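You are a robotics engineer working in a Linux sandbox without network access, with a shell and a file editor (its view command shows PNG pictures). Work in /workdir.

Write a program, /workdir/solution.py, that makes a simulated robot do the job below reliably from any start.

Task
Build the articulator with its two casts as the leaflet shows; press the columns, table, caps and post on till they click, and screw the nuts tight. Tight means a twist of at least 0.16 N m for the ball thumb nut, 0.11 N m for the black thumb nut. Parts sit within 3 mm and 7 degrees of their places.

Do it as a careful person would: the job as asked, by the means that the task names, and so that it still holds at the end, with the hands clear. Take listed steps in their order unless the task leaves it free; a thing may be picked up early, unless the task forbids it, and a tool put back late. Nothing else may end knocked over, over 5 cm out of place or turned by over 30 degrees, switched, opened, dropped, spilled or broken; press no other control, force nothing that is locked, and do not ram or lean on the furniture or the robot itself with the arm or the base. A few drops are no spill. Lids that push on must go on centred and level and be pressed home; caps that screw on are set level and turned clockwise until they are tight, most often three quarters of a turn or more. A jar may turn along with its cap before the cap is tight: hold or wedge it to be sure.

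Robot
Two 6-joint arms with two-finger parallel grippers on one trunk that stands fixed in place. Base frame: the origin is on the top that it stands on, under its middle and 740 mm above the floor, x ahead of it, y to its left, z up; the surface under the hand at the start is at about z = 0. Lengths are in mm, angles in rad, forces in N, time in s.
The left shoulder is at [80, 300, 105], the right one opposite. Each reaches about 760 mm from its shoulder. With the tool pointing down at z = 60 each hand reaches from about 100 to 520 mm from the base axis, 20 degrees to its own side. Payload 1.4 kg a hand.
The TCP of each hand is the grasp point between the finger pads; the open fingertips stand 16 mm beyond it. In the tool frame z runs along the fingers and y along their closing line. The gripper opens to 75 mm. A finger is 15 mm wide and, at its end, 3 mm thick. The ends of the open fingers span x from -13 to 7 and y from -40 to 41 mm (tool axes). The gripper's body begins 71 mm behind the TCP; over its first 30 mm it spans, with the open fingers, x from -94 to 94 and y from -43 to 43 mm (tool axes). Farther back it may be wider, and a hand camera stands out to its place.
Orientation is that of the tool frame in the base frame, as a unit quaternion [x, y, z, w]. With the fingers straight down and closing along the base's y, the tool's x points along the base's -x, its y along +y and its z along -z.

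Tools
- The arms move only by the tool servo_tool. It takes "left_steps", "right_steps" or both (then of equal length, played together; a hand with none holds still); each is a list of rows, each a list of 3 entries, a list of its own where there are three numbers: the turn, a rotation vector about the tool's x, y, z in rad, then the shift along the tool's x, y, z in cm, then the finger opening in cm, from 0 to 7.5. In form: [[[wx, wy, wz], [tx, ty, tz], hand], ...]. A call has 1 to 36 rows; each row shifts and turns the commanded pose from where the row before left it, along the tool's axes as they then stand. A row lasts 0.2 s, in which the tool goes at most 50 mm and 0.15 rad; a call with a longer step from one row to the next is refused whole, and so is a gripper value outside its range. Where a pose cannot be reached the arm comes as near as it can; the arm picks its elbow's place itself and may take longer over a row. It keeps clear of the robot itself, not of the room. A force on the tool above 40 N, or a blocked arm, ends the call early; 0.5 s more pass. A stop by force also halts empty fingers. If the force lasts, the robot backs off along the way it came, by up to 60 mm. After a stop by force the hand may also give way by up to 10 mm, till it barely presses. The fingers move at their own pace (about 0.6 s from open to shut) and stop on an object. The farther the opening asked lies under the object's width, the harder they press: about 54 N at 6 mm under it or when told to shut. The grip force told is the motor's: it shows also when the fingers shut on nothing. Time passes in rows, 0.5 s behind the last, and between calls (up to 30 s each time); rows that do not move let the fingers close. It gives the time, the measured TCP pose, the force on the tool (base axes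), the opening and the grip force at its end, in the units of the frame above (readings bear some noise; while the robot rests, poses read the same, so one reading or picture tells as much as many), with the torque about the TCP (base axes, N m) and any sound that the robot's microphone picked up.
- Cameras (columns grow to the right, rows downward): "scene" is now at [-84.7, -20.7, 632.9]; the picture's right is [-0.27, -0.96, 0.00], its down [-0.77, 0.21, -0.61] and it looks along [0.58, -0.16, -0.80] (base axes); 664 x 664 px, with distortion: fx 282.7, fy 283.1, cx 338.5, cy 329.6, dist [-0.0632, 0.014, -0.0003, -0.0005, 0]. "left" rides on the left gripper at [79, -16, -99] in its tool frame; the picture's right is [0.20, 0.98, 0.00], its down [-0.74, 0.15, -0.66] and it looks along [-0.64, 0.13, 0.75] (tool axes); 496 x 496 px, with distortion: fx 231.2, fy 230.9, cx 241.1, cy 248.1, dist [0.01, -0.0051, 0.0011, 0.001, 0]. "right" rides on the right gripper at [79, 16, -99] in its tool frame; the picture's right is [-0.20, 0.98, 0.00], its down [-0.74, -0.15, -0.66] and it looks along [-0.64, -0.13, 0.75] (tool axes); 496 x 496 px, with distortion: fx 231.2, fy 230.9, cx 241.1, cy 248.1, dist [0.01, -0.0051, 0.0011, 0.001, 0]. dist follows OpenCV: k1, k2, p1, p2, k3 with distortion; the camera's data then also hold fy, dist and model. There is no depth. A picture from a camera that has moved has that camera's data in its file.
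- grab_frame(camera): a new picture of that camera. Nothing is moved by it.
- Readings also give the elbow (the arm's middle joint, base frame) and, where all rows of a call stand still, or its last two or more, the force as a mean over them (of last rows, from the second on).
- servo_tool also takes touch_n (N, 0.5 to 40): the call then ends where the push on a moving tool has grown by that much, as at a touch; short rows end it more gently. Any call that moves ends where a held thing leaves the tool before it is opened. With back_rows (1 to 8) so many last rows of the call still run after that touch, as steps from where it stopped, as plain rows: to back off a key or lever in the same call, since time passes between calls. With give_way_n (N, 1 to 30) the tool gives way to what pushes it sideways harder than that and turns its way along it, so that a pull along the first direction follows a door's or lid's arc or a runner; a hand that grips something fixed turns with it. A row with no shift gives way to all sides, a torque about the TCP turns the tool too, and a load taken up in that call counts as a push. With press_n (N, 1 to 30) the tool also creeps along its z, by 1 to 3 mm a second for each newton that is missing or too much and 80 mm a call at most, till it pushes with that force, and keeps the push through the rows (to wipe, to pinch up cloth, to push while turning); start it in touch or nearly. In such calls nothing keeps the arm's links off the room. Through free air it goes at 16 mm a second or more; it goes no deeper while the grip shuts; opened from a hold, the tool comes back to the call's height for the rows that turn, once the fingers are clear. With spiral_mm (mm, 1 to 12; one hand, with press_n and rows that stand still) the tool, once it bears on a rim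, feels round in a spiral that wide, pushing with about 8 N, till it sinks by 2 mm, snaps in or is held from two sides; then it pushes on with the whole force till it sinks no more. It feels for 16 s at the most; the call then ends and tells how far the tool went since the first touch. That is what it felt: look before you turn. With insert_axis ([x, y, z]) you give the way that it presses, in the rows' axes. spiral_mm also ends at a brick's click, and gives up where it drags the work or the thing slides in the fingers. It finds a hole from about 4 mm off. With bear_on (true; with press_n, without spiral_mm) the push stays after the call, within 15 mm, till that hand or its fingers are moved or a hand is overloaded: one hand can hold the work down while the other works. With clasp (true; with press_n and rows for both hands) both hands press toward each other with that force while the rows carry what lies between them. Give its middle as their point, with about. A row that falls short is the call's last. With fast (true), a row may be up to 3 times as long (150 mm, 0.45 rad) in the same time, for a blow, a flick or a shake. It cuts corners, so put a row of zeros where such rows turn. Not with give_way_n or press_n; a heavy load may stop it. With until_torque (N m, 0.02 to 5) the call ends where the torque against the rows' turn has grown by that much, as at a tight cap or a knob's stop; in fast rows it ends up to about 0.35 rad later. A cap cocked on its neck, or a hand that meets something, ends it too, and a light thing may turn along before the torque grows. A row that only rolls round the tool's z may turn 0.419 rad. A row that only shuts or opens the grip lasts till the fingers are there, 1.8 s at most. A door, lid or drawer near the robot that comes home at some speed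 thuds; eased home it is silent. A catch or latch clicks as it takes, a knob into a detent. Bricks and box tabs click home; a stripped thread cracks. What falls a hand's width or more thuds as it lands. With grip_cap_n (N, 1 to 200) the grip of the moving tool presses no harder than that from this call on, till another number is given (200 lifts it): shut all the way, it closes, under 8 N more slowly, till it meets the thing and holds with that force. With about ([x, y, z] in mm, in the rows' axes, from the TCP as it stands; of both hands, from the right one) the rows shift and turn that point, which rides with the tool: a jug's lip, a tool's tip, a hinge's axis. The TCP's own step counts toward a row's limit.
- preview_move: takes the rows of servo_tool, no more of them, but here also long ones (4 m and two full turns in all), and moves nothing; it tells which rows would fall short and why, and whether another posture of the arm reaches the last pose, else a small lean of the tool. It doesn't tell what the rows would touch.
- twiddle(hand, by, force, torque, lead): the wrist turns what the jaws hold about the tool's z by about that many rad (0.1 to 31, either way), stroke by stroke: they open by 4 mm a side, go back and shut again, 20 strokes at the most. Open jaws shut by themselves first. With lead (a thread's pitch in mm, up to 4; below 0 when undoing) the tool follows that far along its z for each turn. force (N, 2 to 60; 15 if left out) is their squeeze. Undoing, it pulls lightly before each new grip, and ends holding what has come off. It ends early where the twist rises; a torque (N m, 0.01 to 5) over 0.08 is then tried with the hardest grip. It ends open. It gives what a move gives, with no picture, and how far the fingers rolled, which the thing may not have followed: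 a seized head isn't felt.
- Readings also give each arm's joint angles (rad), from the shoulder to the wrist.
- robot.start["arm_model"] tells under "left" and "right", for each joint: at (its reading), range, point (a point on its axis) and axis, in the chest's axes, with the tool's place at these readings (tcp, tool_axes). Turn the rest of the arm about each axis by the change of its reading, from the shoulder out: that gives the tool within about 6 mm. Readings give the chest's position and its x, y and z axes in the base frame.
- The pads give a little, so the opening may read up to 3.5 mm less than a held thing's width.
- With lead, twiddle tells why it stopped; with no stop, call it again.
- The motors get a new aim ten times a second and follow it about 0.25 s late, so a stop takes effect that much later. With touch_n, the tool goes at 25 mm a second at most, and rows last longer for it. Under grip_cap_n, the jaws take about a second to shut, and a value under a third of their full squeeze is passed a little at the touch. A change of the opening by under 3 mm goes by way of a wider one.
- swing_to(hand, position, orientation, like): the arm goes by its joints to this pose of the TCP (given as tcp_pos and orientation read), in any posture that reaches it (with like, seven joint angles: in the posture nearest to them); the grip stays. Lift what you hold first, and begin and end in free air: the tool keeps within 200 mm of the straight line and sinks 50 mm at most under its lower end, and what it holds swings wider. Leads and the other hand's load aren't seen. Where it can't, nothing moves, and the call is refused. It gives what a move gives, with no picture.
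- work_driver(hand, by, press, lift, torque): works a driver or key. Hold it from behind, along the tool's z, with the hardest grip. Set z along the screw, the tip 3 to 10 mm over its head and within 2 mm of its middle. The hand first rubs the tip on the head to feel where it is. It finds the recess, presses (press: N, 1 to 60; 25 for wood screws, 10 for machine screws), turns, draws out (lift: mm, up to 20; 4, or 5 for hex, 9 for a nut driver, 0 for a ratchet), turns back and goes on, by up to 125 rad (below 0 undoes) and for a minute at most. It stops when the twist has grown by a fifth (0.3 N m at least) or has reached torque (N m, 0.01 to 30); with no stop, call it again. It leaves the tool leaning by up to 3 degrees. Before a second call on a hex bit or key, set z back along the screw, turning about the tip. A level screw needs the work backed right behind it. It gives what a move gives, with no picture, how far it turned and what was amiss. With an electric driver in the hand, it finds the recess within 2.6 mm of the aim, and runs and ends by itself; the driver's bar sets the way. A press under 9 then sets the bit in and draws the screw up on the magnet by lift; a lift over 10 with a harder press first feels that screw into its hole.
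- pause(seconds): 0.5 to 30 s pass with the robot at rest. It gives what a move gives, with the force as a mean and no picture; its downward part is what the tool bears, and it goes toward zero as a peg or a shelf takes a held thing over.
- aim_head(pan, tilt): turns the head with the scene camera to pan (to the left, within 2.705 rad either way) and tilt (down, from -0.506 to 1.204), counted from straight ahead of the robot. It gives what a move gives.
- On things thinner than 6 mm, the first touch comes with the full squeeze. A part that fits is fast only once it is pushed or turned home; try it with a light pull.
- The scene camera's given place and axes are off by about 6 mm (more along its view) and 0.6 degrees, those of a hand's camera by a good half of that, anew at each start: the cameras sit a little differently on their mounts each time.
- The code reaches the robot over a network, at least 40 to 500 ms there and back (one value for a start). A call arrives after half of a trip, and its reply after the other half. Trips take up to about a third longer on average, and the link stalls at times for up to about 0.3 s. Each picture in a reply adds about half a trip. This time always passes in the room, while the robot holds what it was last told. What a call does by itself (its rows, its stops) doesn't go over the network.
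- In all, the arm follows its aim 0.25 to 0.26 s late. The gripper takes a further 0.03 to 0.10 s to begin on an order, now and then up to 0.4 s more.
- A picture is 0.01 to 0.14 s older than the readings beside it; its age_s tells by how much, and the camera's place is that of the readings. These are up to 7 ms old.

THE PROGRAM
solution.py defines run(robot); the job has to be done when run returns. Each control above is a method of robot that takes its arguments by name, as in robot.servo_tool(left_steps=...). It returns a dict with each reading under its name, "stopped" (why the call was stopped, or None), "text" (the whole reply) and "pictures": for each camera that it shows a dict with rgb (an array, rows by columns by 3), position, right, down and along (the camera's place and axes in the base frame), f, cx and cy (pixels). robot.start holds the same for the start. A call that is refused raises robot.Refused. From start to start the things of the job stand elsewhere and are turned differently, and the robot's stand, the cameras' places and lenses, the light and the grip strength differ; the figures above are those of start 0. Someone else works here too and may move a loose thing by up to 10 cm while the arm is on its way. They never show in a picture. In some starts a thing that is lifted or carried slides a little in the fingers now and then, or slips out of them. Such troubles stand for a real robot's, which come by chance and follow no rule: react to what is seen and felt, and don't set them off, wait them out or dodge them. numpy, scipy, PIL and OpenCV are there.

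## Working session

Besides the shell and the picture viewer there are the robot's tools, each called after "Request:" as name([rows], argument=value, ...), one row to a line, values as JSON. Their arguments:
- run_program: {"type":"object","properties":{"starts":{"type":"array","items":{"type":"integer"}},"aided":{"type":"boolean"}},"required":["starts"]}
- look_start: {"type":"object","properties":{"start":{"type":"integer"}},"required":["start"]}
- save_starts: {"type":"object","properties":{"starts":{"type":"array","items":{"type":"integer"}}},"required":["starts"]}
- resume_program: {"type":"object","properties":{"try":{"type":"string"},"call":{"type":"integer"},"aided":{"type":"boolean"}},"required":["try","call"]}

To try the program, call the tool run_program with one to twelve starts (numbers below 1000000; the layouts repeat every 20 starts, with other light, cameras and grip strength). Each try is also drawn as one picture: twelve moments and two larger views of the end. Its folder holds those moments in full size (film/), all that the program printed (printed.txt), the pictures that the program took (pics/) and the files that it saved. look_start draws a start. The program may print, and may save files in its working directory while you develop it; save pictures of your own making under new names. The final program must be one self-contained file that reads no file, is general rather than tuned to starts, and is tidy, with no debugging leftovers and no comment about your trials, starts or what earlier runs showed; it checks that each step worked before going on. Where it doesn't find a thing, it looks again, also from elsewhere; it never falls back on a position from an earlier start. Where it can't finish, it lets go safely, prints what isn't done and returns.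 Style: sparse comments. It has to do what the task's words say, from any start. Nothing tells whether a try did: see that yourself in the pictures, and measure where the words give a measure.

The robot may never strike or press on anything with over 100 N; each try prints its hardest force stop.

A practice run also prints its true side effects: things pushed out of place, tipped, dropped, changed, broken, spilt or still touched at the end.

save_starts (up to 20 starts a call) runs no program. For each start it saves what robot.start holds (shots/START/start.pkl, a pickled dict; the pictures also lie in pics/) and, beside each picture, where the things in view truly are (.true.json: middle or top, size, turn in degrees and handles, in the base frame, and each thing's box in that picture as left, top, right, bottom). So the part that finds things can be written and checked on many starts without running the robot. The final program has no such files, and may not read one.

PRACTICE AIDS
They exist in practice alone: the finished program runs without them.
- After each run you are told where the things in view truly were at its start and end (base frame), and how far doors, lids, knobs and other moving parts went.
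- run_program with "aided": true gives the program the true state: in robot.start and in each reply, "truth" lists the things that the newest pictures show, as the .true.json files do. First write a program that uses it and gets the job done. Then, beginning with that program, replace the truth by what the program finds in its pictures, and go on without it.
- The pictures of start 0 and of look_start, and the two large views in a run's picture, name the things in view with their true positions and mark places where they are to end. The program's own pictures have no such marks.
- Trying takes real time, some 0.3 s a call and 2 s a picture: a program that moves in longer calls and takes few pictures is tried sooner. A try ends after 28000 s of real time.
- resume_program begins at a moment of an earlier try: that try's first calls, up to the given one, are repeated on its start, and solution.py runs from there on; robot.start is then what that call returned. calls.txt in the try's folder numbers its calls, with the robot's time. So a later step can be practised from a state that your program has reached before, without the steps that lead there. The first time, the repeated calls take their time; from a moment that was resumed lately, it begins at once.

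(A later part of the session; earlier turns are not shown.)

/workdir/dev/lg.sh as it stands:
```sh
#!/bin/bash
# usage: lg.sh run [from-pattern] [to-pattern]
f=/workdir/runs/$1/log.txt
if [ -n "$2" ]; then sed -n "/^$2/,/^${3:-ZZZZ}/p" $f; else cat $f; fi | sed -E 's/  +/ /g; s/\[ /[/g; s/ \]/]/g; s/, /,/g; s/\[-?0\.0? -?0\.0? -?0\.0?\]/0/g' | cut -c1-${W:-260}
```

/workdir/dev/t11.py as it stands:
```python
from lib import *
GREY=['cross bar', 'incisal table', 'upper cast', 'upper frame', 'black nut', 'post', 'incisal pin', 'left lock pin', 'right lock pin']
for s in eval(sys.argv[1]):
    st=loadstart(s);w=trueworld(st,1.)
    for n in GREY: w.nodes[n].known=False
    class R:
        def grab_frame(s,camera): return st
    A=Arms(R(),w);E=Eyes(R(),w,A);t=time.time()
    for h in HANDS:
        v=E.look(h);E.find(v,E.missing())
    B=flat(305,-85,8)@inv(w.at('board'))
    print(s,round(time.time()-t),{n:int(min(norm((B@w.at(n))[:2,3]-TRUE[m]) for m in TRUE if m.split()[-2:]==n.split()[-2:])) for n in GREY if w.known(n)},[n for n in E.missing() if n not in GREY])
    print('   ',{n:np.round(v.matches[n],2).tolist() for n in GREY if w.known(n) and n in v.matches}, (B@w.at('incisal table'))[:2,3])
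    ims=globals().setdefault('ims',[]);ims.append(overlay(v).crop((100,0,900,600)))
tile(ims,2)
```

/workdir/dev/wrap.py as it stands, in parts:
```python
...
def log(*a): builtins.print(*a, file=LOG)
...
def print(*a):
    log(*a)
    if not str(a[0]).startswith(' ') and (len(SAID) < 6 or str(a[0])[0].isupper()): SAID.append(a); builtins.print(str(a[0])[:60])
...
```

```bash
cd /workdir; W=215 dev/lg.sh 018_start42 "ADD black nut" | head -75
```

```text
ADD black nut
SNAP 300
 plan 1.5s right c0.37 grip0 pitch 8 slant 8 yaw 86
301 t739 r=16rows [-75.5 -48.7 142.8] [-0.41 0.04 -1.45] g43 -> [406.0,-44.3,71.2] F [1.0,1.6,2.9] M [-0.07,0.03,-0.01] gap 43.4 0.0
302 LOOK right 0.7s all 0.82 {'left ball nut': [0.59,211.17,0.61,0.43],'black nut': [0.8,256.79,0.94,1.0]}
303 t741 r=4rows [6.7 1.5 35.] 0 g43 -> [404.3,-44.3,36.1] F [-0.5,0.2,1.4] M [-0.01,0.05,-0.07] gap 43.4 0.1
304 LOOK right 0.4s all 0.80 {}
305 t742 r=2rows [-0.1 0.8 5.4] 0 g43 -> [404.1,-43.2,32.8] F [-0.5,0.0,1.8] M [-0.02,0.02,0.04] gap 43.4 0.1
306 t744 r=1rows 0 0 g0 grip_cap_n=200 -> [404.0,-42.8,32.3] F [-5.1,-3.2,0.2] M [0.03,-0.03,-0.03] gap 28.7 60.2
307 t744 r=2rows [-3.1 -0.4 -15.1] 0 g0 -> [403.8,-41.8,43.8] F [1.0,0.4,-2.7] M [0.01,0.0,-0.03] gap 28.7 60.1
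308 t749 r=15rows [47.1 127.2 -169.9] [0.13 0.03 0.71] g0 -> [241.8,-75.8,189.6] F [2.7,2.4,2.9] M [0.01,0.01,0.07] gap 28.7 59.9
309 LOOK right 1.1s all 0.89 {'black nut': [0.92,176.73,0.94,0.67]}
310 t752 r=4rows [3.9 0. 13.3] [0.01 -0.01 0.01] g0 -> [240.4,-77.7,177.6] F [3.5,3.9,2.6] M [0.0,0.08,0.07] gap 28.7 60.3
311 LOOK right 1.2s all 0.89 {'black nut': [0.89,178.43,0.88,0.68]}
 off [-0.12 -1.35 0.49] [-0.27 0.4 -0.] in hand [0.68 -0.06 22.62]
312 t755 r=7rows [2.3 0. 13.] 0 g0 touch_n=14 -> [237.8,-78.4,167.2] F [2.1,1.8,14.4] M [-0.25,0.19,0.09] gap 28.7 60.3
313 LOOK right 1.3s all 0.80 {'right ball nut': [0.54,112.17,0.83,0.43],'upper cast': [0.21,237.45,0.84,0.32],'orange plate': [0.38,171.98,0.91,0.31],'black nut': [0.78,178.27,0.85,0.68]}
 seen [-1.87 -1.52 6.29] [0.09 -0.12 0.]
314 t758 r=5rows [-0.6 0.9 -18.8] 0 g38 -> [236.9,-79.7,181.7] F [-2.5,-3.3,-3.6] M [0.04,-0.03,-0.02] gap 38.0 0.1
315 LOOK right 1.2s all 0.81 {'right ball nut': [0.59,103.78,0.85,0.42],'upper cast': [0.41,216.49,0.9,0.32],'orange plate': [0.35,185.31,0.84,0.36],'black nut': [0.74,244.73,0.91,1.0]}
 ends [-7.75 -1.77 26.11] [0.03 -1.57 44.82]
the black nut does not sit right
ADD black nut
SNAP 315
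 plan 1.7s left c0.47 grip0 pitch 24 slant 24 yaw -72
316 t765 r=11rows [10.6 -340.1 -47.1] [0.38 -0.22 1.08] g38 -> [311.0,-392.7,215.6] F [2.1,-0.8,3.3] M [0.04,0.03,-0.01] gap 38.0 0.1
317 t768 l=14rows [-158.6 -498.6 67.4] [0.6 -0.04 1.51] g43 -> [246.2,-79.7,206.2] F [-3.7,8.7,-5.6] M [-0.07,0.01,0.01] gap 43.6 0.0
318 LOOK left 0.9s all 0.85 {'black nut': [0.78,221.6,0.89,1.0]}
319 t771 l=4rows [14.8 1.9 33.] 0 g43 -> [248.6,-75.3,169.5] F [3.4,-8.3,3.4] M [0.08,0.03,0.06] gap 43.6 0.0
320 LOOK left 0.7s all 0.85 {}
321 t773 l=2rows [1.1 0.9 4.3] [0. -0.01 0.] g43 -> [250.0,-76.1,166.1] F [-0.9,2.0,-0.7] M [0.05,0.03,0.04] gap 43.6 0.0
322 t774 l=1rows 0 0 g0 grip_cap_n=200 -> [250.0,-76.1,165.9] F [2.4,-4.8,3.6] M [0.09,0.05,-0.01] gap 28.4 59.9
323 t776 l=3rows [-6.1 0.6 -14.8] 0 g0 -> [249.1,-73.9,180.6] F [3.8,-6.9,1.7] M [0.13,0.12,0.09] gap 28.4 59.8
324 t778 l=6rows [-3.7 -3.4 -7.9] [-0.26 0. -0.66] g0 -> [246.6,-77.2,188.7] F [2.0,-3.9,1.1] M [0.0,0.12,0.04] gap 28.4 59.4
 FIND 5.9s {} still ['upper frame']
325 LOOK left 9.7s all 0.65 {'left ball nut': [0.55,110.25,0.63,0.49],'right ball nut': [0.24,37.16,0.32,0.21],'orange plate': [0.38,225.47,0.35,0.48],'upper frame': [0.33,932.82,0.55,0.64],'black nut': [0.91,145.13
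the upper frame has lost its place
326 t793 l=23rows [4.9 516.3 -28.1] [-0.34 0.02 -0.86] g0 -> [309.4,389.2,212.8] F [3.0,0.7,-0.6] M [-0.05,0.06,0.07] gap 28.4 59.9
327 t796 r=9rows [67.8 345.4 -4.7] [-0.42 0.21 -0.86] g75 -> [224.7,-75.0,224.2] F [-0.5,-2.0,-2.6] M [0.0,-0.05,0.06] gap 74.8 0.0
328 LOOK right 0.8s all 0.80 {'upper cast': [0.58,285.59,0.97,0.5],'orange plate': [0.33,404.55,0.07,1.0]}
 FIND 3.9s {} still ['upper frame']
329 t803 r=9rows [-32. -348.8 -10.3] [0.42 -0.2 0.86] g75 -> [312.3,-389.7,214.8] F [2.6,-0.4,2.1] M [0.03,0.02,-0.01] gap 74.8 0.1
330 LOOK scene 0.6s all 0.85 {'red column': [0.46,39.8,0.77,0.49],'wax bite': [0.59,68.39,0.55,0.54],'orange plate': [0.48,189.59,0.08,1.0]}
 FIND 5.3s {} still ['upper frame']
331 t812 r=7rows [100.1 252.5 22.2] [-0.24 0.34 -0.77] g75 -> [226.2,-151.2,179.2] F [-2.7,-1.7,-2.3] M [-0.05,-0.08,0.05] gap 74.8 0.1
332 LOOK right 0.7s all 0.84 {'orange plate': [0.3,255.06,0.02,0.58]}
 FIND 6.5s {} still ['upper frame']
333 t821 r=5rows [-139. 32.1 17.4] [-0.03 -0.11 0.01] g75 -> [337.4,-60.2,180.9] F [-5.2,-4.6,-4.7] M [-0.03,-0.08,0.06] gap 74.8 0.1
334 LOOK right 0.5s all 0.84 {'orange plate': [0.31,329.52,0.02,0.52]}
 FIND 3.8s {} still ['upper frame']
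335 t829 r=10rows [53.6 -340.5 -73.1] [0.31 -0.24 0.75] g75 -> [307.5,-388.5,213.4] F [-4.0,-0.2,-4.1] M [0.05,-0.04,0.09] gap 74.8 0.1
336 t833 l=18rows [32.5 -417.3 87.] [0.19 0.43 1.] g0 -> [237.9,9.1,138.0] F [-4.8,7.2,-5.2] M [-0.12,0.04,0.0] gap 28.3 60.5
337 LOOK left 0.9s all 0.73 {'base': [0.5,351.98,0.94,0.2],'green plate': [0.31,156.02,0.03,0.42],'orange plate': [0.35,232.95,0.07,0.48],'black nut': [0.79,144.8,0.74,0.64]}
 FIND 7.4s {} still ['upper frame']
338 t847 l=19rows [-4. 421.5 -92.4] [-0.21 -0.42 -1.] g0 -> [306.0,391.9,215.7] F [0.6,-0.9,-2.0] M [-0.04,0.03,0.07] gap 28.3 59.9
339 t848 r=5rows [12.6 173.6 80.9] [-0.14 0.36 -0.51] g75 -> [340.5,-224.1,133.3] F [-6.0,-0.8,-2.8] M [-0.03,-0.05,0.05] gap 74.8 0.0
340 LOOK right 0.5s all 0.91 {'upper cast': [0.3,60.49,0.99,0.06]}
 FIND 5.9s {} still ['upper frame']
341 t857 r=5rows [9.5 -171.6 -88.9] [0.15 -0.36 0.51] g75 -> [307.5,-390.3,217.8] F [1.0,1.2,-2.1] M [0.01,-0.03,-0.05] gap 74.8 0.1
342 t860 l=13rows [-23.1 -283.5 89.2] [0.14 0.42 0.73] g0 -> [344.8,119.2,138.6] F [-6.2,2.7,-5.3] M [-0.06,0.01,0.07] gap 28.3 59.7
343 LOOK left 0.8s all 0.90 {'black nut': [0.85,144.67,0.92,0.64]}
 FIND 6.9s {} still ['upper frame']
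344 t872 l=13rows [40. 281.1 -91.3] [-0.15 -0.42 -0.73] g0 -> [309.6,388.6,216.6] F [3.1,0.2,0.4] M [-0.08,0.07,0.05] gap 28.3 60.0
345 t873 r=4rows [108.1 33.4 54.] [-0.07 0.35 -0.23] g75 -> [234.8,-336.3,135.8] F [2.4,-1.1,2.1] M [-0.04,-0.01,-0.05] gap 74.8 0.0
346 LOOK right 0.4s all 0.96 {}
 FIND 5.5s {} still ['upper frame']
347 t881 r=4rows [-100. -39.3 -65.1] [0.07 -0.35 0.22] g75 -> [312.1,-386.5,215.7] F [-3.0,1.5,-3.7] M [0.04,0.01,0.06] gap 74.8 0.0
348 t884 l=11rows [97.6 -219.7 63.7] [0.14 0.42 0.77] g0 -> [235.7,179.9,138.1] F [3.9,-1.3,0.6] M [-0.09,0.07,-0.09] gap 28.3 59.6
 FIND 12.1s {} still ['upper frame','post']
349 LOOK left 14.1s all 0.83 {'post': [0.2,112.99,0.97,1.0],'left teal cap': [0.47,143.28,0.15,1.0],'right teal cap': [0.48,151.57,0.73,1.0],'black nut': [0.88,144.53,0.93,0.64]}
 FIND 11.5s {} still ['upper frame','post']
350 t913 l=11rows [-76.6 227.8 -69.8] [-0.15 -0.42 -0.77] g0 -> [307.5,393.2,218.1] F [-3.4,-1.9,-7.2] M [-0.02,-0.02,0.06] gap 28.3 60.2
351 t914 r=3rows [-4.9 11.3 83.9] [-0.06 0.35 -0.17] g75 -> [342.9,-387.5,135.5] F [-1.0,0.5,-0.2] M [-0.1,0.04,-0.05] gap 74.8 0.1
352 LOOK right 0.3s all 0.97 {}
 FIND 10.7s {} still ['upper frame','post']
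```

```bash
cd /workdir; ls /tmp/*.py; cat /tmp/t11.py; grep -h "stroke" runs/018_start3[6-9]/log.txt | sed -E 's/  +/ /g; s/\[ /[/g' | cut -c1-190 | head -90
```

```text
/tmp/c1.py
/tmp/e1.py
/tmp/e2.py
/tmp/e3.py
/tmp/e4.py
/tmp/e5.py
/tmp/ed.py
/tmp/oor.py
/tmp/p1.py
/tmp/p2.py
/tmp/p3.py
/tmp/q.py
/tmp/scr.py
/tmp/sv.py
/tmp/sv2.py
/tmp/sv3.py
/tmp/sv4.py
/tmp/t1.py
/tmp/t10.py
/tmp/t11.py
/tmp/t2.py
/tmp/t3.py
/tmp/t4.py
/tmp/t5.py
/tmp/t6.py
/tmp/t7.py
/tmp/t8.py
/tmp/t9.py
exec(open('/workdir/dev/lib.py').read())
import re
for s in range(36,48):
    C=calls(f'018_start{s}');prev=None;out=[];g=0
    for i,c in enumerate(C[1:],1):
        n,k,r=c
        if r is None: continue
        if n!='servo_tool':
            g+='heard' in r;continue
        h='left' if 'left_steps' in k else 'right'
        if 'until_torque' in k:
            d=np.array(r[h+'_tcp_pos'])-prev[h+'_tcp_pos'];m=re.search(r'grew by ([\d.]+)',r['stopped'] or '')
            t=f"{'F' if k.get('fast') else 'S'}{k['grip_cap_n']:.0f} "+(f"TQ{m.group(1)}" if m else f"M{r[h+'_moment'][2]:.2f}")+(f" g{r[h+'_finger_gap']:.0f}" if r[h+'_finger_gap']<22 else '')
            if out and i-last>15: out.append('||')
            out.append(t);last=i
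        prev=r
    print(s,g,', '.join(out))
print([x for x in (c[2]['stopped'] for c in C[1:] if c[2]) if x and 'torque' in x][:2])
 stroke 14 [-0.01 -0.22 5.77] M 0.07 {'step': 36, 'grip_cap_n': 22, 'fast': True} base [4.96 -0.01] 0.02
 stroke 14 [0.01 -0.23 5.18] M 0.06 {'step': 36, 'grip_cap_n': 22, 'fast': True} base [4.86 0.31] 0.03
 stroke 14 [0.01 -0.22 4.67] M 0.08 {'step': 36, 'grip_cap_n': 22, 'fast': True} base [4.81 0.47] 0.03
 stroke 14 [-0.01 -0.2 4.16] M 0.07 {'step': 36, 'grip_cap_n': 22, 'fast': True} base [4.88 0.6 ] 0.04
 stroke 14 [0.02 -0.19 3.53] M 0.05 {'step': 36, 'grip_cap_n': 22, 'fast': True} base [4.93 0.48] 0.02
 stroke 14 [0.03 -0.19 3.02] M 0.08 {'step': 36, 'grip_cap_n': 22, 'fast': True} base [4.94 0.61] 0.05
 stroke 14 [0.04 -0.19 2.51] M 0.09 {'step': 36, 'grip_cap_n': 22, 'fast': True} base [4.89 0.75] 0.04
 stroke 14 [0.02 -0.21 1.94] M 0.09 {'step': 36, 'grip_cap_n': 22, 'fast': True} base [4.86 0.75] 0.05
 stroke 14 [0.02 -0.21 1.41] M 0.09 {'step': 36, 'grip_cap_n': 22, 'fast': True} base [4.92 0.9 ] 0.02
 stroke 0 [0.01 -0.22 1.23] M -0.05 {'step': 36, 'grip_cap_n': 22, 'fast': True, 'until_torque': 0.1} stopped in row 4 (right hand): the torque grew by base [4.97 0.82] 0.05
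 stroke 3 [0.01 -0.21 1.32] M 0.07 {'step': 12, 'grip_cap_n': 39.65665236051502, 'until_torque': 0.22} base [4.9 0.78] 0.0
 stroke 3 [0.01 -0.22 1.31] M 0.07 {'step': 12, 'grip_cap_n': 39.65665236051502, 'until_torque': 0.22} base [4.83 0.96] 0.02
 stroke 14 [0.02 -0.23 0.71] M 0.24 {'step': 36, 'grip_cap_n': 22, 'fast': True, 'until_torque': 0.1} base [4.68 1.11] -0.11
 stroke 3 [0.02 -0.22 0.68] M 0.36 {'step': 12, 'grip_cap_n': 39.65665236051502, 'until_torque': 0.22} base [4.65 1.25] -0.11
 stroke 3 [0.03 -0.21 0.62] M 0.23 {'step': 12, 'grip_cap_n': 43.65665236051502, 'until_torque': 0.22} base [4.83 1.11] -0.1
 stroke 3 [0.05 -0.2 0.73] M 0.31 {'step': 12, 'grip_cap_n': 47.65665236051502, 'until_torque': 0.22} base [4.85 1.25] -0.08
 stroke 3 [0.05 -0.19 0.82] M 0.5 {'step': 12, 'grip_cap_n': 51.65665236051502, 'until_torque': 0.22} base [4.04 1.26] -1.06
 stroke 3 [0.04 -0.19 0.71] M 0.38 {'step': 12, 'grip_cap_n': 55.65665236051502, 'until_torque': 0.22} base [3.96 1.4 ] -1.06
 stroke 0 [0.04 -0.2 0.78] M -0.06 {'step': 12, 'grip_cap_n': 59.65665236051502, 'until_torque': 0.22} stopped in row 4 (right hand): the torque grew by base [3.89 1.55] -1.05
 stroke 15 [0.35 -0.62 5.97] M 0.11 {'step': 36, 'grip_cap_n': 22, 'fast': True} base [4.06 1.1 ] -0.89
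 stroke 15 [0.37 -0.59 5.4 ] M 0.05 {'step': 36, 'grip_cap_n': 22, 'fast': True} base [4.12 1.06] -0.9
 stroke 15 [0.37 -0.56 4.82] M 0.08 {'step': 36, 'grip_cap_n': 22, 'fast': True} base [4.1 1.06] -0.87
 stroke 15 [0.38 -0.52 4.41] M 0.07 {'step': 36, 'grip_cap_n': 22, 'fast': True} base [4.06 1.13] -0.9
 stroke 15 [0.39 -0.51 3.76] M 0.07 {'step': 36, 'grip_cap_n': 22, 'fast': True} base [4.09 1.07] -0.89
 stroke 15 [0.4 -0.48 3.16] M 0.08 {'step': 36, 'grip_cap_n': 22, 'fast': True} base [4.13 1.05] -0.89
 stroke 15 [0.4 -0.45 2.63] M 0.07 {'step': 36, 'grip_cap_n': 22, 'fast': True} base [4.13 1.06] -0.89
 stroke 15 [0.42 -0.45 2.03] M 0.05 {'step': 36, 'grip_cap_n': 22, 'fast': True} base [4.11 1.1 ] -0.89
 stroke 15 [0.42 -0.44 1.38] M 0.07 {'step': 36, 'grip_cap_n': 22, 'fast': True} base [4.13 1.07] -0.87
 stroke 9 [0.42 -0.41 0.96] M -0.13 {'step': 36, 'grip_cap_n': 22, 'fast': True, 'until_torque': 0.1} stopped in row 14 (right hand): the torque grew by base [4.14 1.07] -0.89
 stroke 0 [0.44 -0.41 1.04] M -0.14 {'step': 12, 'grip_cap_n': 39.65665236051502, 'until_torque': 0.22} stopped in row 5 (right hand): the torque grew by base [4.12 1.05] -0.9
 stroke 15 [0.13 -0.28 5.84] M 0.07 {'step': 36, 'grip_cap_n': 22, 'fast': True} base [3.84 0.67] -0.97
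 stroke 15 [0.13 -0.27 5.33] M 0.06 {'step': 36, 'grip_cap_n': 22, 'fast': True} base [3.85 0.46] -0.95
 stroke 15 [0.13 -0.27 4.69] M 0.08 {'step': 36, 'grip_cap_n': 22, 'fast': True} base [3.65 0.65] -0.71
 stroke 15 [0.12 -0.28 4.19] M 0.07 {'step': 36, 'grip_cap_n': 22, 'fast': True} base [3.67 0.7 ] -0.76
 stroke 15 [0.11 -0.29 3.67] M 0.06 {'step': 36, 'grip_cap_n': 22, 'fast': True} base [3.83 0.52] -0.86
 stroke 15 [0.09 -0.35 3.09] M 0.06 {'step': 36, 'grip_cap_n': 22, 'fast': True} base [3.99 0.48] -0.72
 stroke 15 [0.07 -0.38 2.48] M 0.07 {'step': 36, 'grip_cap_n': 22, 'fast': True} base [4.04 0.54] -0.68
 stroke 15 [0.06 -0.39 1.87] M 0.08 {'step': 36, 'grip_cap_n': 22, 'fast': True} base [4.01 0.73] -0.68
 stroke 15 [0.07 -0.37 1.28] M 0.06 {'step': 36, 'grip_cap_n': 22, 'fast': True} base [4.17 0.56] -0.79
 stroke 1 [0.06 -0.38 1.27] M -0.08 {'step': 36, 'grip_cap_n': 22, 'fast': True, 'until_torque': 0.1} stopped in row 6 (right hand): the torque grew by base [4.15 1. ] -0.25
 stroke 3 [0.07 -0.38 1.13] M 0.05 {'step': 12, 'grip_cap_n': 24.36860068259385, 'until_torque': 0.16999999999999998} base [4.06 0.84] -0.38
 stroke 3 [0.08 -0.36 1.01] M 0.07 {'step': 12, 'grip_cap_n': 24.36860068259385, 'until_torque': 0.16999999999999998} base [4.28 0.69] -0.54
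 stroke 2 [0.08 -0.35 0.94] M -0.13 {'step': 36, 'grip_cap_n': 22, 'fast': True, 'until_torque': 0.1} stopped in row 6 (right hand): the torque grew by base [4.31 0.53] -0.42
 stroke 0 [0.09 -0.34 0.91] M -0.08 {'step': 12, 'grip_cap_n': 24.36860068259385, 'until_torque': 0.16999999999999998} stopped in row 5 (right hand): the torque grew by base [4.15 0.69] -0.1
 stroke 14 [0.07 -0.29 5.75] M 0.07 {'step': 36, 'grip_cap_n': 22, 'fast': True} base [4.76 0.3 ] -0.03
 stroke 14 [0.09 -0.27 5.15] M 0.07 {'step': 36, 'grip_cap_n': 22, 'fast': True} base [4.75 0.34] 0.01
 stroke 14 [0.1 -0.26 4.48] M 0.08 {'step': 36, 'grip_cap_n': 22, 'fast': True} base [4.83 0.33] 0.01
 stroke 14 [0.1 -0.24 3.87] M 0.09 {'step': 36, 'grip_cap_n': 22, 'fast': True} base [4.8 0.5] 0.03
 stroke 14 [0.1 -0.23 3.39] M 0.1 {'step': 36, 'grip_cap_n': 22, 'fast': True} base [4.8 0.74] 0.01
 stroke 14 [0.08 -0.22 2.84] M 0.03 {'step': 36, 'grip_cap_n': 22, 'fast': True} base [4.73 0.81] 0.01
 stroke 14 [0.07 -0.21 2.26] M 0.09 {'step': 36, 'grip_cap_n': 22, 'fast': True} base [4.7 0.67] 0.0
 stroke 14 [0.08 -0.2 1.77] M 0.07 {'step': 36, 'grip_cap_n': 22, 'fast': True} base [4.77 0.67] -0.01
 stroke 14 [0.08 -0.18 1.18] M 0.1 {'step': 36, 'grip_cap_n': 22, 'fast': True} base [4.8 0.89] 0.02
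 stroke 14 [0.07 -0.17 0.62] M 0.08 {'step': 36, 'grip_cap_n': 22, 'fast': True, 'until_torque': 0.1} base [4.76 0.87] 0.02
 stroke 14 [0.07 -0.15 0.14] M 0.12 {'step': 36, 'grip_cap_n': 22, 'fast': True, 'until_torque': 0.1} base [4.39 0.8 ] -0.22
 stroke 14 [0.08 -0.13 0.12] M 0.24 {'step': 36, 'grip_cap_n': 22, 'fast': True, 'until_torque': 0.1} base [4.55 1.03] -0.22
 stroke 3 [0.08 -0.12 0.21] M 0.28 {'step': 12, 'grip_cap_n': 39.65665236051502, 'until_torque': 0.22} base [4.57 0.89] -0.26
 stroke 2 [0.07 -0.09 0.32] M -0.07 {'step': 12, 'grip_cap_n': 43.65665236051502, 'until_torque': 0.22} stopped in row 9 (right hand): the torque grew by base [4.58 1.17] -0.13
 stroke 14 [0.23 -0.45 5.6 ] M 0.1 {'step': 36, 'grip_cap_n': 22, 'fast': True} base [4.92 0.61] 0.0
 stroke 14 [0.24 -0.44 5.11] M 0.12 {'step': 36, 'grip_cap_n': 22, 'fast': True} base [4.92 0.53] 0.02
 stroke 14 [0.23 -0.4 4.59] M 0.06 {'step': 36, 'grip_cap_n': 22, 'fast': True} base [4.88 0.57] 0.03
 stroke 14 [0.22 -0.37 4.1 ] M 0.09 {'step': 36, 'grip_cap_n': 22, 'fast': True} base [4.9 0.54] 0.01
 stroke 14 [0.2 -0.34 3.54] M 0.03 {'step': 36, 'grip_cap_n': 22, 'fast': True} base [4.94 0.57] 0.0
 stroke 14 [0.18 -0.3 2.94] M 0.08 {'step': 36, 'grip_cap_n': 22, 'fast': True} base [4.97 0.52] 0.0
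 stroke 14 [0.16 -0.26 2.39] M 0.09 {'step': 36, 'grip_cap_n': 22, 'fast': True} base [4.86 0.56] 0.06
 stroke 14 [0.14 -0.23 1.84] M 0.09 {'step': 36, 'grip_cap_n': 22, 'fast': True} base [4.95 0.48] 0.02
 stroke 14 [0.12 -0.2 1.27] M 0.06 {'step': 36, 'grip_cap_n': 22, 'fast': True} base [4.93 0.51] -0.01
 stroke 14 [0.09 -0.15 0.61] M 0.1 {'step': 36, 'grip_cap_n': 22, 'fast': True, 'until_torque': 0.1} base [4.97 0.5 ] 0.02
 stroke 14 [0.06 -0.12 0.14] M 0.23 {'step': 36, 'grip_cap_n': 22, 'fast': True, 'until_torque': 0.1} base [4.94 0.53] 0.04
 stroke 3 [0.03 -0.08 0.21] M 0.31 {'step': 12, 'grip_cap_n': 39.65665236051502, 'until_torque': 0.22} base [5.02 0.36] 0.01
 stroke 3 [0.01 -0.06 0.25] M 0.33 {'step': 12, 'grip_cap_n': 43.65665236051502, 'until_torque': 0.22} base [5.09 0.28] 0.02
 stroke 0 [-0.01 -0.02 0.23] M -0.26 {'step': 12, 'grip_cap_n': 47.65665236051502, 'until_torque': 0.22} stopped in row 5 (right hand): the torque grew by base [5.17 0.24] 0.02
 stroke 14 [-0.15 -0.32 5.75] M 0.08 {'step': 36, 'grip_cap_n': 22, 'fast': True} base [4.77 0.47] -0.01
 stroke 14 [-0.1 -0.24 5.23] M 0.07 {'step': 36, 'grip_cap_n': 22, 'fast': True} base [4.65 0.5 ] -0.07
 stroke 14 [-0.05 -0.19 4.75] M 0.05 {'step': 36, 'grip_cap_n': 22, 'fast': True} base [4.43 0.46] -0.02
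 stroke 14 [-0.01 -0.13 4.44] M 0.08 {'step': 36, 'grip_cap_n': 22, 'fast': True} base [4.45 0.44] -0.15
 stroke 14 [0.02 -0.09 3.95] M 0.06 {'step': 36, 'grip_cap_n': 22, 'fast': True} base [4.42 0.36] -0.14
 stroke 14 [0.04 -0.09 3.4 ] M 0.08 {'step': 36, 'grip_cap_n': 22, 'fast': True} base [4.44 0.28] -0.04
 stroke 14 [0.02 -0.11 2.88] M 0.03 {'step': 36, 'grip_cap_n': 22, 'fast': True} base [4.31 0.45] 0.0
 stroke 14 [-0.02 -0.14 2.29] M 0.09 {'step': 36, 'grip_cap_n': 22, 'fast': True} base [4.37 0.21] -0.02
 stroke 14 [-0. -0.14 1.72] M 0.06 {'step': 36, 'grip_cap_n': 22, 'fast': True} base [4.22 0.36] -0.0
 stroke 14 [0. -0.13 1.26] M 0.07 {'step': 36, 'grip_cap_n': 22, 'fast': True} base [4.26 0.67] 0.02
 stroke 14 [0.01 -0.1 0.76] M 0.32 {'step': 36, 'grip_cap_n': 22, 'fast': True, 'until_torque': 0.1} base [4.45 -0.18] -0.54
 stroke 3 [0.03 -0.06 0.84] M 0.23 {'step': 12, 'grip_cap_n': 24.36860068259385, 'until_torque': 0.16999999999999998} base [4.66 -0.24] -0.49
 stroke 1 [0.04 -0.04 0.81] M 0.0 {'step': 12, 'grip_cap_n': 28.36860068259385, 'until_torque': 0.16999999999999998} stopped in row 7 (right hand): the torque grew by base [4.62 0.56] -0.18
 stroke 14 [0.03 -0.13 5.73] M 0.1 {'step': 36, 'grip_cap_n': 22, 'fast': True} base [4.71 -0.23] 0.04
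 stroke 14 [0.04 -0.11 5.23] M 0.11 {'step': 36, 'grip_cap_n': 22, 'fast': True} base [4.7 -0.11] 0.04
 stroke 14 [0.06 -0.1 4.68] M 0.05 {'step': 36, 'grip_cap_n': 22, 'fast': True} base [4.72 -0.05] 0.04
 stroke 14 [0.05 -0.09 4.15] M 0.07 {'step': 36, 'grip_cap_n': 22, 'fast': True} base [4.69 0.07] 0.04
 stroke 14 [0.05 -0.09 3.54] M 0.06 {'step': 36, 'grip_cap_n': 22, 'fast': True} base [4.71 0.13] 0.03
```

```bash
cd /workdir; sed -E 's/  +/ /g; s/\[ /[/g; s/ \]/]/g; s/, /,/g' runs/018_start43/log.txt | sed -n '368,410p;718,750p' | cut -c1-250
```

```text
265 t664 r=1rows [0. 0. 0.] [0. 0. 0.] g0 grip_cap_n=200 -> [334.0,78.0,31.5] F [2.0,3.6,4.2] M [-0.21,0.07,-0.02] gap 14.5 52.0
266 t664 r=2rows [-3.5 -0.2 -14.1] [-0. 0. -0.] g0 -> [334.1,78.1,43.2] F [0.5,0.0,-2.7] M [0.01,-0.01,-0.01] gap 14.5 51.5
267 t670 r=18rows [99.8 -110.4 -102.3] [0.01 -0. -0.02] g0 -> [255.6,-69.7,117.0] F [1.5,2.2,2.5] M [-0.07,0.03,-0.01] gap 14.5 51.9
268 LOOK right 0.9s all 0.91 {'wax bite': [0.95,346.55,0.76,0.85]}
269 t672 r=4rows [3.1 -0.1 13.9] [-0. -0. -0.01] g0 -> [256.7,-69.3,103.7] F [-0.4,0.2,1.9] M [-0.02,0.05,-0.02] gap 14.5 52.1
270 LOOK right 0.8s all 0.91 {'wax bite': [0.95,340.83,0.71,0.85]}
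 off [-0.05 0.61 1.36] [0.01 -0.12 -0.16] in hand [15.48 -15.43 15.97]
271 t675 r=8rows [4.5 0.3 14.8] [-0. 0. -0.] g0 touch_n=14 -> [257.2,-69.2,90.9] F [-0.4,-0.2,10.6] M [-0.14,0.15,-0.04] gap 14.5 52.1
272 LOOK right 0.7s all 0.90 {'wax bite': [0.96,339.86,0.66,0.85]}
 seen [0.75 0.5 -0.28] [0.06 -0.22 -0.1]
273 t678 r=5rows [-5.9 -0.4 -18.2] [-0. -0.01 0.] g24 -> [257.4,-69.0,105.4] F [-0.5,-0.3,-1.7] M [0.05,0.0,-0.02] gap 23.7 0.2
274 LOOK right 0.9s all 0.91 {'wax bite': [0.89,346.49,0.74,1.0]}
 ends [-0.72 0.25 35.64] [0.05 0.46 0.24]
ADD upper cast
SNAP 274
 plan 0.8s right c0.41 grip0 pitch 0 slant 0 yaw -42
275 t684 r=16rows [-11.2 -349.3 41.8] [0.17 0.34 1.07] g75 -> [230.9,-390.3,85.4] F [-0.4,-0.3,2.2] M [-0.01,0.09,-0.03] gap 74.7 0.1
276 LOOK right 0.5s all 0.94 {'upper cast': [0.99,519.36,0.91,0.8]}
277 t686 r=4rows [-0.4 1.7 35.] [-0. 0. 0.] g75 -> [230.9,-389.3,51.0] F [1.2,0.1,2.8] M [0.0,0.1,-0.02] gap 74.7 0.0
278 LOOK right 0.3s all 0.94 {}
279 t688 r=2rows [-0.8 -0.5 5.3] [0. -0.01 0.] g75 -> [231.5,-390.4,45.4] F [0.3,0.9,0.5] M [-0.02,0.05,0.0] gap 74.7 0.0
280 t689 r=1rows [0. 0. 0.] [0. 0. 0.] g0 grip_cap_n=200 -> [231.1,-390.2,45.1] F [0.2,-0.4,3.5] M [0.03,-0.04,0.04] gap 61.9 52.2
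281 t690 r=2rows [0.5 -0.4 -14.7] [0. -0. -0.] g0 -> [232.0,-390.0,57.7] F [-0.3,-1.0,-4.2] M [-0.01,-0.06,0.04] gap 61.9 51.4
282 t696 r=25rows [169.7 249.8 -74.8] [-0.03 -0.03 0.01] g0 -> [254.4,-85.9,143.2] F [2.5,0.4,1.2] M [-0.02,0.09,0.06] gap 61.0 48.6
283 LOOK right 1.6s all 0.93 {'upper cast': [0.97,617.18,0.95,0.74]}
the wax bite has lost its place
ADD wax bite
SNAP 283
284 t703 r=17rows [-118. -196.5 82.7] [0.03 0.04 0.03] g0 -> [211.5,-311.4,65.4] F [-0.8,-1.3,0.1] M [-0.03,0.01,0.0] gap 61.0 48.0
285 LOOK right 0.4s all 0.96 {'upper cast': [0.97,620.37,0.84,0.74]}
286 t705 r=4rows [0.1 0.1 12.7] [-0. 0.01 0.] g0 -> [211.0,-312.2,53.1] F [1.7,0.9,1.2] M [-0.02,0.05,-0.05] gap 61.0 48.6
287 LOOK right 0.4s all 0.95 {'upper cast': [0.96,617.43,0.93,0.74]}
 off [-0.25 -0.13 0.13] [0.12 -0.03 0.05] in hand [5.21 -4.34 39.35]
288 t708 r=6rows [-0.2 0.1 10.2] [0. -0. 0.] g0 touch_n=10 -> [210.8,-312.1,46.0] F [0.9,-1.1,1.4] M [-0.03,-0.08,0.03] gap 61.0 48.7 stopped in row 6 (right hand): the force on the tool changed
289 t710 r=7rows [0.6 -0.8 -32.2] [-0. 0. -0.] g70 -> [210.7,-312.3,76.7] F [-0.2,-0.5,-2.0] M [-0.03,0.02,-0.05] gap 70.0 0.1
290 LOOK right 0.6s all 0.97 {'upper cast': [0.99,554.91,0.86,0.78]}
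ADD wax bite
SNAP 290
 plan 0.3s right c0.18 grip0 pitch 0 slant 0 yaw 21
291 t714 r=13rows [5.7 275.5 -46.6] [-0.12 0.02 -1.11] g30 -> [256.8,-64.5,133.4] F [0.9,0.3,2.5] M [0.0,0.05,0.04] gap 30.1 0.1
292 LOOK right 1.1s all 0.87 {'wax bite': [0.51,319.29,0.83,1.0]}
 FIND 5.9s {'wax bite': ([248,-85],1,[0.94,334.14,0.84,1.0])} still []
293 t723 r=4rows [-0.6 -2.8 36.3] [0.01 0. 0.01] g30 -> [258.3,-67.7,96.5] F [2.9,2.7,2.0] M [0.0,0.1,0.0] gap 30.1 0.1
519 LOOK right 1.2s all 0.88 {'incisal pin': [0.92,234.72,0.82,0.55]}
 seen [0.75 0.63 35.45] [0.02 -0.36 0.]
520 t1177 r=10rows [18.8 0.5 34.8] [-0. 0.01 0.] g0 touch_n=14 -> [197.2,-89.3,160.5] F [-0.5,0.7,9.4] M [-0.22,0.1,-0.03] gap 12.3 51.9
521 LOOK right 1.4s all 0.90 {'incisal pin': [0.92,236.05,0.79,0.58]}
 seen [0.92 0.67 -1.2] [-0.06 -0.36 0.]
522 t1180 r=6rows [-16.9 -0.1 -28.3] [0. -0. -0.01] g21 -> [199.0,-87.5,191.4] F [-1.2,-1.5,-2.3] M [0.07,-0.03,-0.07] gap 21.6 0.2
523 LOOK right 0.8s all 0.86 {'incisal pin': [0.93,302.62,0.86,0.8]}
 ends [-117.34 0.56 -89.37] [-0.55 0.61 60.18]
ADD left lock pin
SNAP 523
 plan 3.1s right c0.81 grip0 pitch 16 slant 19 yaw 23
524 t1188 r=16rows [-58.6 -215.6 135.3] [0.33 0.23 0.53] g28 -> [412.5,-170.0,107.9] F [2.8,1.5,2.8] M [-0.02,0.09,-0.05] gap 27.6 0.1
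 FIND 1.3s {} still ['base']
525 LOOK right 2.6s all 0.88 {'cross bar': [0.38,82.95,1.0,0.08],'right ball nut': [0.53,135.0,0.4,0.19],'upper frame': [0.51,172.13,0.22,0.07],'left lock pin': [0.96,125.42,0.75,0.58]}
526 t1193 r=4rows [10.9 -0.1 33.2] [0. -0. 0.] g28 -> [413.2,-170.3,75.1] F [0.4,-0.1,2.4] M [0.0,0.09,-0.02] gap 27.6 0.2
527 LOOK right 0.3s all 0.96 {}
528 t1194 r=3rows [2.5 -1.3 6.2] [0. -0. 0.] g28 -> [413.0,-171.6,66.8] F [1.3,0.7,1.5] M [0.02,0.1,0.02] gap 27.6 0.1
529 t1195 r=1rows [0. 0. 0.] [0. 0. 0.] g0 grip_cap_n=200 -> [413.2,-172.3,66.7] F [-3.8,-1.2,0.6] M [0.01,-0.03,-0.01] gap 12.8 51.9
530 t1197 r=6rows [-12.7 -2.3 -39.5] [0. 0. -0.] g0 -> [413.8,-172.7,106.2] F [0.1,1.2,-2.6] M [0.03,-0.06,0.0] gap 12.8 51.6
531 t1200 r=10rows [-85.4 127.1 -96.1] [-0.27 -0.1 -0.84] g0 -> [355.8,-46.9,219.5] F [-4.4,-2.2,-4.2] M [0.02,-0.04,-0.04] gap 12.8 52.3
532 LOOK right 0.6s all 0.97 {'left lock pin': [0.89,126.51,0.49,0.55]}
the red column has lost its place
533 t1204 r=11rows [71.1 35.2 -54.2] [0.12 0.02 0.8] g0 -> [276.3,-95.4,247.0] F [4.8,3.0,4.5] M [0.04,0.0,0.08] gap 12.8 51.8
 FIND 6.2s {'base': ([311,-85],0,[0.75,353.05,0.82,0.27])} still ['red cap']
534 LOOK right 7.1s all 0.85 {'red cap': [0.32,75.34,0.02,1.0],'left lock pin': [0.91,122.68,0.59,0.52]}
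 FIND 2.9s {} still ['red cap']
535 t1217 r=14rows [114.3 -235.6 86.] [0.22 0.34 0.57] g0 -> [228.0,-335.7,138.9] F [3.4,0.2,2.2] M [0.06,0.03,-0.03] gap 12.7 52.0
536 LOOK right 0.9s all 0.92 {'left lock pin': [0.72,124.48,0.75,0.53]}
 FIND 4.1s {'red cap': ([406,-109],0,[1.0,88.33,0.89,1.0])} still []
ADD left lock pin
SNAP 536
537 t1226 r=15rows [-309.3 143.5 -27.7] [-0.23 -0.4 -1.64] g0 -> [357.4,-50.0,219.0] F [-4.4,-3.8,-3.7] M [-0.06,0.0,-0.06] gap 12.7 51.8
538 LOOK right 0.5s all 0.94 {'red column': [0.53,24.75,1.0,0.12],'left lock pin': [0.97,124.39,0.54,0.53]}
```

```bash
cd /workdir; python3 dev/ov.py 018_start43 2 640 None 283 292 525 534; cat dev/ov.py
```

```text
import sys
from PIL import Image
# usage: ov.py run cols size x0,y0,x1,y1 n n n
run,cols,size,crop=sys.argv[1],int(sys.argv[2]),int(sys.argv[3]),eval(sys.argv[4])
import glob
fs=[]
for a in sys.argv[5:]:
    r,n=(a.split(':') if ':' in a else (run,a))
    fs.append(f'/workdir/runs/{r}/ov/{int(n.rstrip("f")):04d}{"f" if n.endswith("f") else ""}.jpg')
ims=[Image.open(f) for f in fs];ims=[i.crop(crop) if crop else i for i in ims]
ims=[i.resize((size,size*i.height//i.width),Image.LANCZOS) for i in ims]
h=max(i.height for i in ims);W=Image.new('RGB',(cols*size,h*((len(ims)+cols-1)//cols)))
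for k,i in enumerate(ims): W.paste(i,(k%cols*size,k//cols*h))
W.save('/workdir/pics/a.png')
```

View /workdir/pics/a.png

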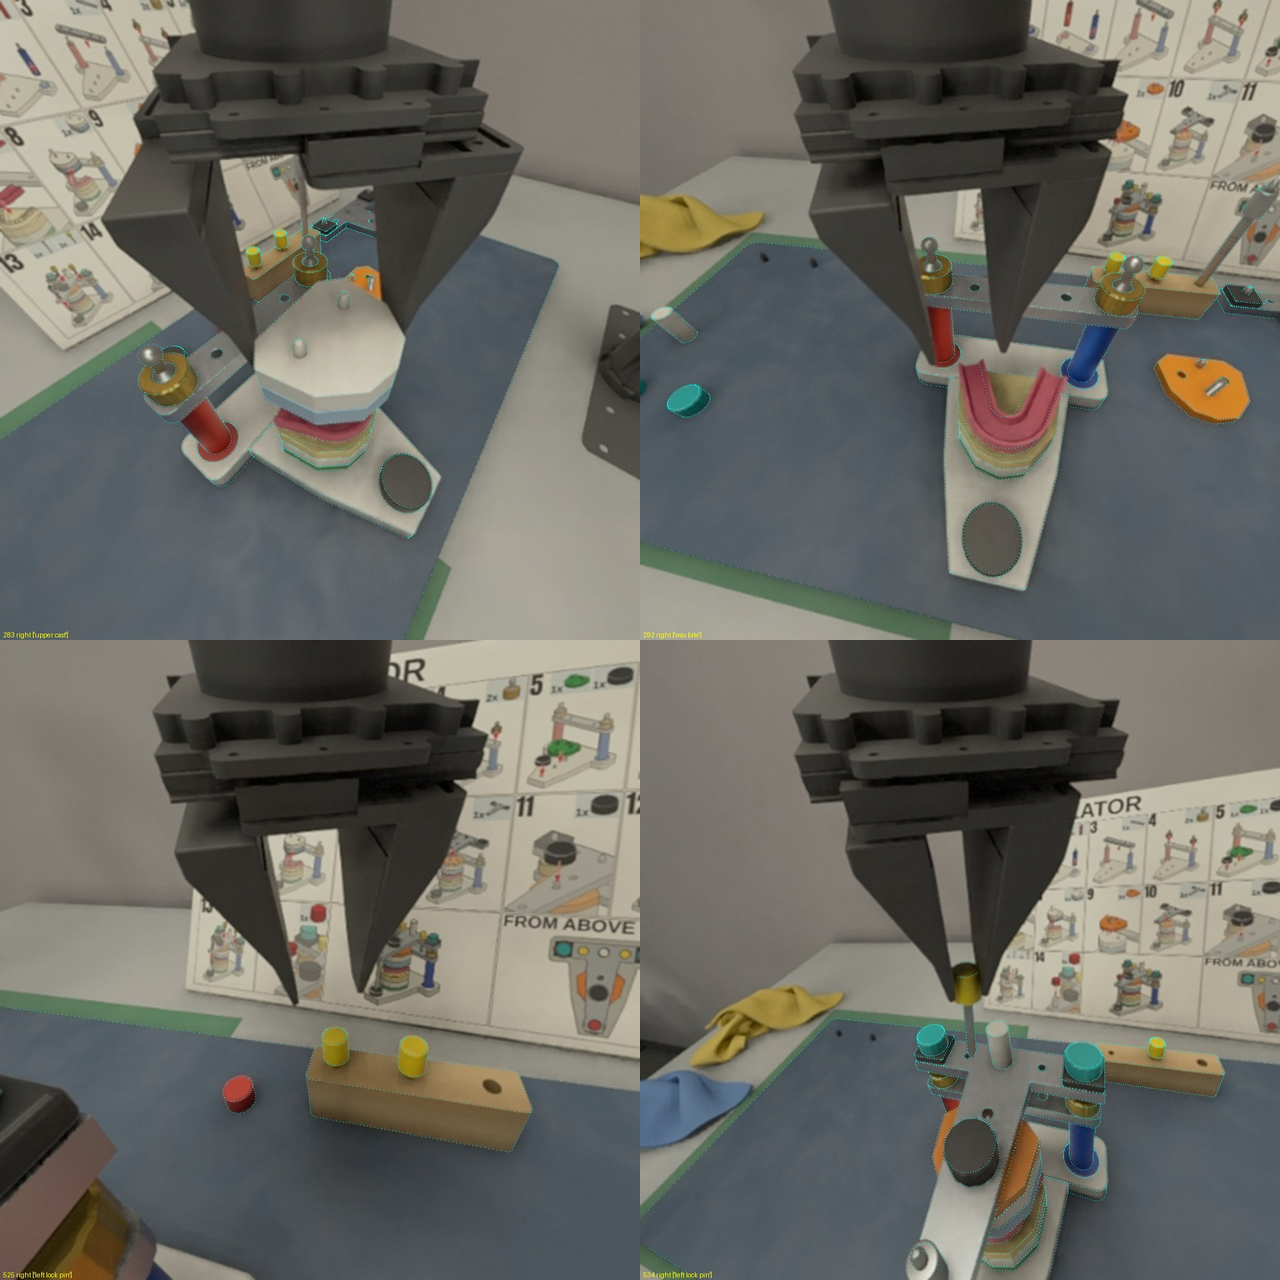

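```bash
cd /workdir; cat > /tmp/c2.py <<'E'
import re,glob,sys
for f in sorted(glob.glob('runs/01[5-9]_start*/log.txt')+glob.glob('runs/02*_start*/log.txt')):
    if len(sys.argv)>1 and not any(a in f for a in sys.argv[1:]): continue
    cur=None; out=[]
    for l in open(f):
        l=re.sub(' +',' ',l.strip())
        if l.startswith('ADD '):
            cur=l[4:]
            if 'nut' in cur and (not out or last!=cur): out.append('| '+cur[:2]+':')
            last=cur; first=True
        elif cur and 'nut' in cur:
            v=[float(x) for x in re.findall(r'-?\d+\.?\d*',l)]
            if l.startswith('seen'): out.append('%.1f/%.1f'%((v[0]**2+v[1]**2)**.5,v[2]))
            elif l.startswith('off'): out.append('^')
            elif l.startswith('ends'): out.append('E%.1f'%(v[2]-(18.7 if 'black' in cur else 77.7)))
            elif l.startswith('stroke') and first: out.append('s%.1f'%v[3]); first=False
            elif l.startswith('the '): out.append('!'+l[-12:])
    print(f[5:16],' '.join(out)[:230])
E
python3 /tmp/c2.py 017 018
```

```text
Traceback (most recent call last):
  File "/tmp/c2.py", line 16, in <module>
    elif l.startswith('stroke') and first: out.append('s%.1f'%v[3]); first=False
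                                                              ~^^^
IndexError: list index out of range
```

```bash
cd /workdir; sed -i "s/l.startswith('stroke') and first/l.startswith('stroke') and first and len(v)>3/" /tmp/c2.py; python3 /tmp/c2.py 017 018
```

```text
017_start24 | le: !where it was !where it was ^ 0.2/6.5 E6.7 s5.9 s0.1 | ri: ^ 0.8/8.1 E26.7 !ot sit right ^ 0.2/6.3 E7.0 s6.0
017_start25 | le: ^ 0.2/6.5 E7.1 s6.0 s-0.1 s-0.5 s-1.3 s-1.6 | ri: ^ 0.6/6.4 E6.1 s5.9 s-0.1 s-0.5 s-0.7 s-0.8 s-0.8
017_start26 | le: ^ 0.3/6.5 E6.9 s5.9 | ri: ^ 0.7/7.9 E7.1 s5.9 | bl: ^ 0.5/5.7 E6.3 s5.7
017_start27 | le: !where it was ^ 0.2/6.6 E6.6 s6.1 | ri: ^ 1.4/6.0 E6.2 s6.0
017_start28 | le: !where it was ^ 0.3/6.5 E6.2 s5.6 | ri: ^ 1.2/8.3 1.1/6.3 E6.5 s5.8
017_start29 | le: ^ 0.3/6.3 E6.7 s5.8 !eft ball nut s-0.1 s-0.3 s-0.4 s-0.3 s-0.4
017_start30 | le: ^ 0.4/6.5 E6.8 s5.9 | ri: ^ 1.7/8.1 2.0/8.2 ^ ^ 1.5/8.1 2.1/6.0 E5.9 s5.9 s0.6
017_start31 | le: !where it was !where it was ^ 0.1/6.5 E6.7 s5.8 s-0.1 s-0.2 s-0.3 | ri: ^ 0.5/8.3 E7.5 s5.9
017_start32 | le: ^ 0.4/6.3 E6.7 s5.7 | ri: ^ 0.8/6.2 E6.2 s5.9
017_start33 | le: ^ 0.1/6.7 E6.9 s6.0 | ri: ^ 0.3/8.1 E6.8 s5.7
017_start34 | le: ^ 0.2/6.5 E6.9 s5.8 s0.4 | ri: ^ 0.8/6.3 E6.2 s5.8
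017_start35 | le: !he left hand ^ 0.3/6.6 E6.7 s5.7 s0.1 s0.1 s0.0 s-0.0
018_start36 | le: !where it was ^ 0.3/6.5 E6.5 s5.8 | ri: ^ 1.9/7.3 E6.3 s6.0 | bl: ^ 0.3/5.7 E6.2 s5.8
018_start37 | le: ^ 0.6/6.3 E6.4 s5.8 | ri: ^ 0.8/6.2 E6.2 s5.6 | bl: ^ 1.1/6.1 E6.8 s5.8
018_start38 | le: ^ 0.1/6.6 E6.7 s5.7 | ri: ^ 1.2/6.0 E6.1 s6.0 | bl: ^ 0.2/6.2 E6.6 s6.0
018_start39 | le: ^ 0.6/6.2 E6.0 s5.8 | ri: ^ 1.5/8.3 1.4/6.3 E6.2 s5.9 | bl: ^ 0.6/6.1 E6.7 s5.8
018_start40 | le: ^ 0.3/6.5 E6.9 s5.9 | ri: ^ 1.1/6.2 E6.5 s6.0 | bl: ^ 0.2/6.1 E7.0 s5.8
018_start41 | le: ^ 0.1/6.5 E6.7 s5.8 | ri: ^ 0.8/8.0 1.7/6.1 E6.2 s5.8 | bl: ^ 0.9/6.0 E6.4 s5.8
018_start42 | le: ^ 0.4/8.2 0.3/6.6 E6.5 s5.6 | ri: ^ 1.4/8.3 1.0/6.3 E6.4 s5.8 | bl: ^ 2.4/6.3 E7.4 !ot sit right !st its place ^ ^ ^
018_start43 | le: ^ 0.5/6.3 E6.4 s5.8 | ri: ^ 1.6/8.2 0.9/6.2 E6.1 s5.9 | bl: ^ 0.3/5.8 E6.1 s5.8 s0.6
018_start44 | le: ^ 0.3/6.6 E6.9 s5.9 | ri: ^ 0.5/8.2 1.2/6.1 E6.3 s5.9 | bl: ^ 0.6/5.8 E6.6 s5.7
018_start45 | le: ^ 0.5/6.3 E6.5 s5.8 | ri: ^ 0.9/6.2 E6.3 s5.9 | bl: ^ 1.0/6.1 E7.0 s5.8
018_start46 | le: ^ 0.1/6.7 E6.8 s5.9 | ri: ^ 1.3/6.2 E6.1 s5.8 | bl: ^ 1.0/6.0 E6.5 s5.6
018_start47 | le: ^ 0.4/6.6 E6.8 s5.9 | ri: ^ 1.2/6.3 E6.2 s5.8 | bl: ^ 0.2/6.1 E7.0 s5.7
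```

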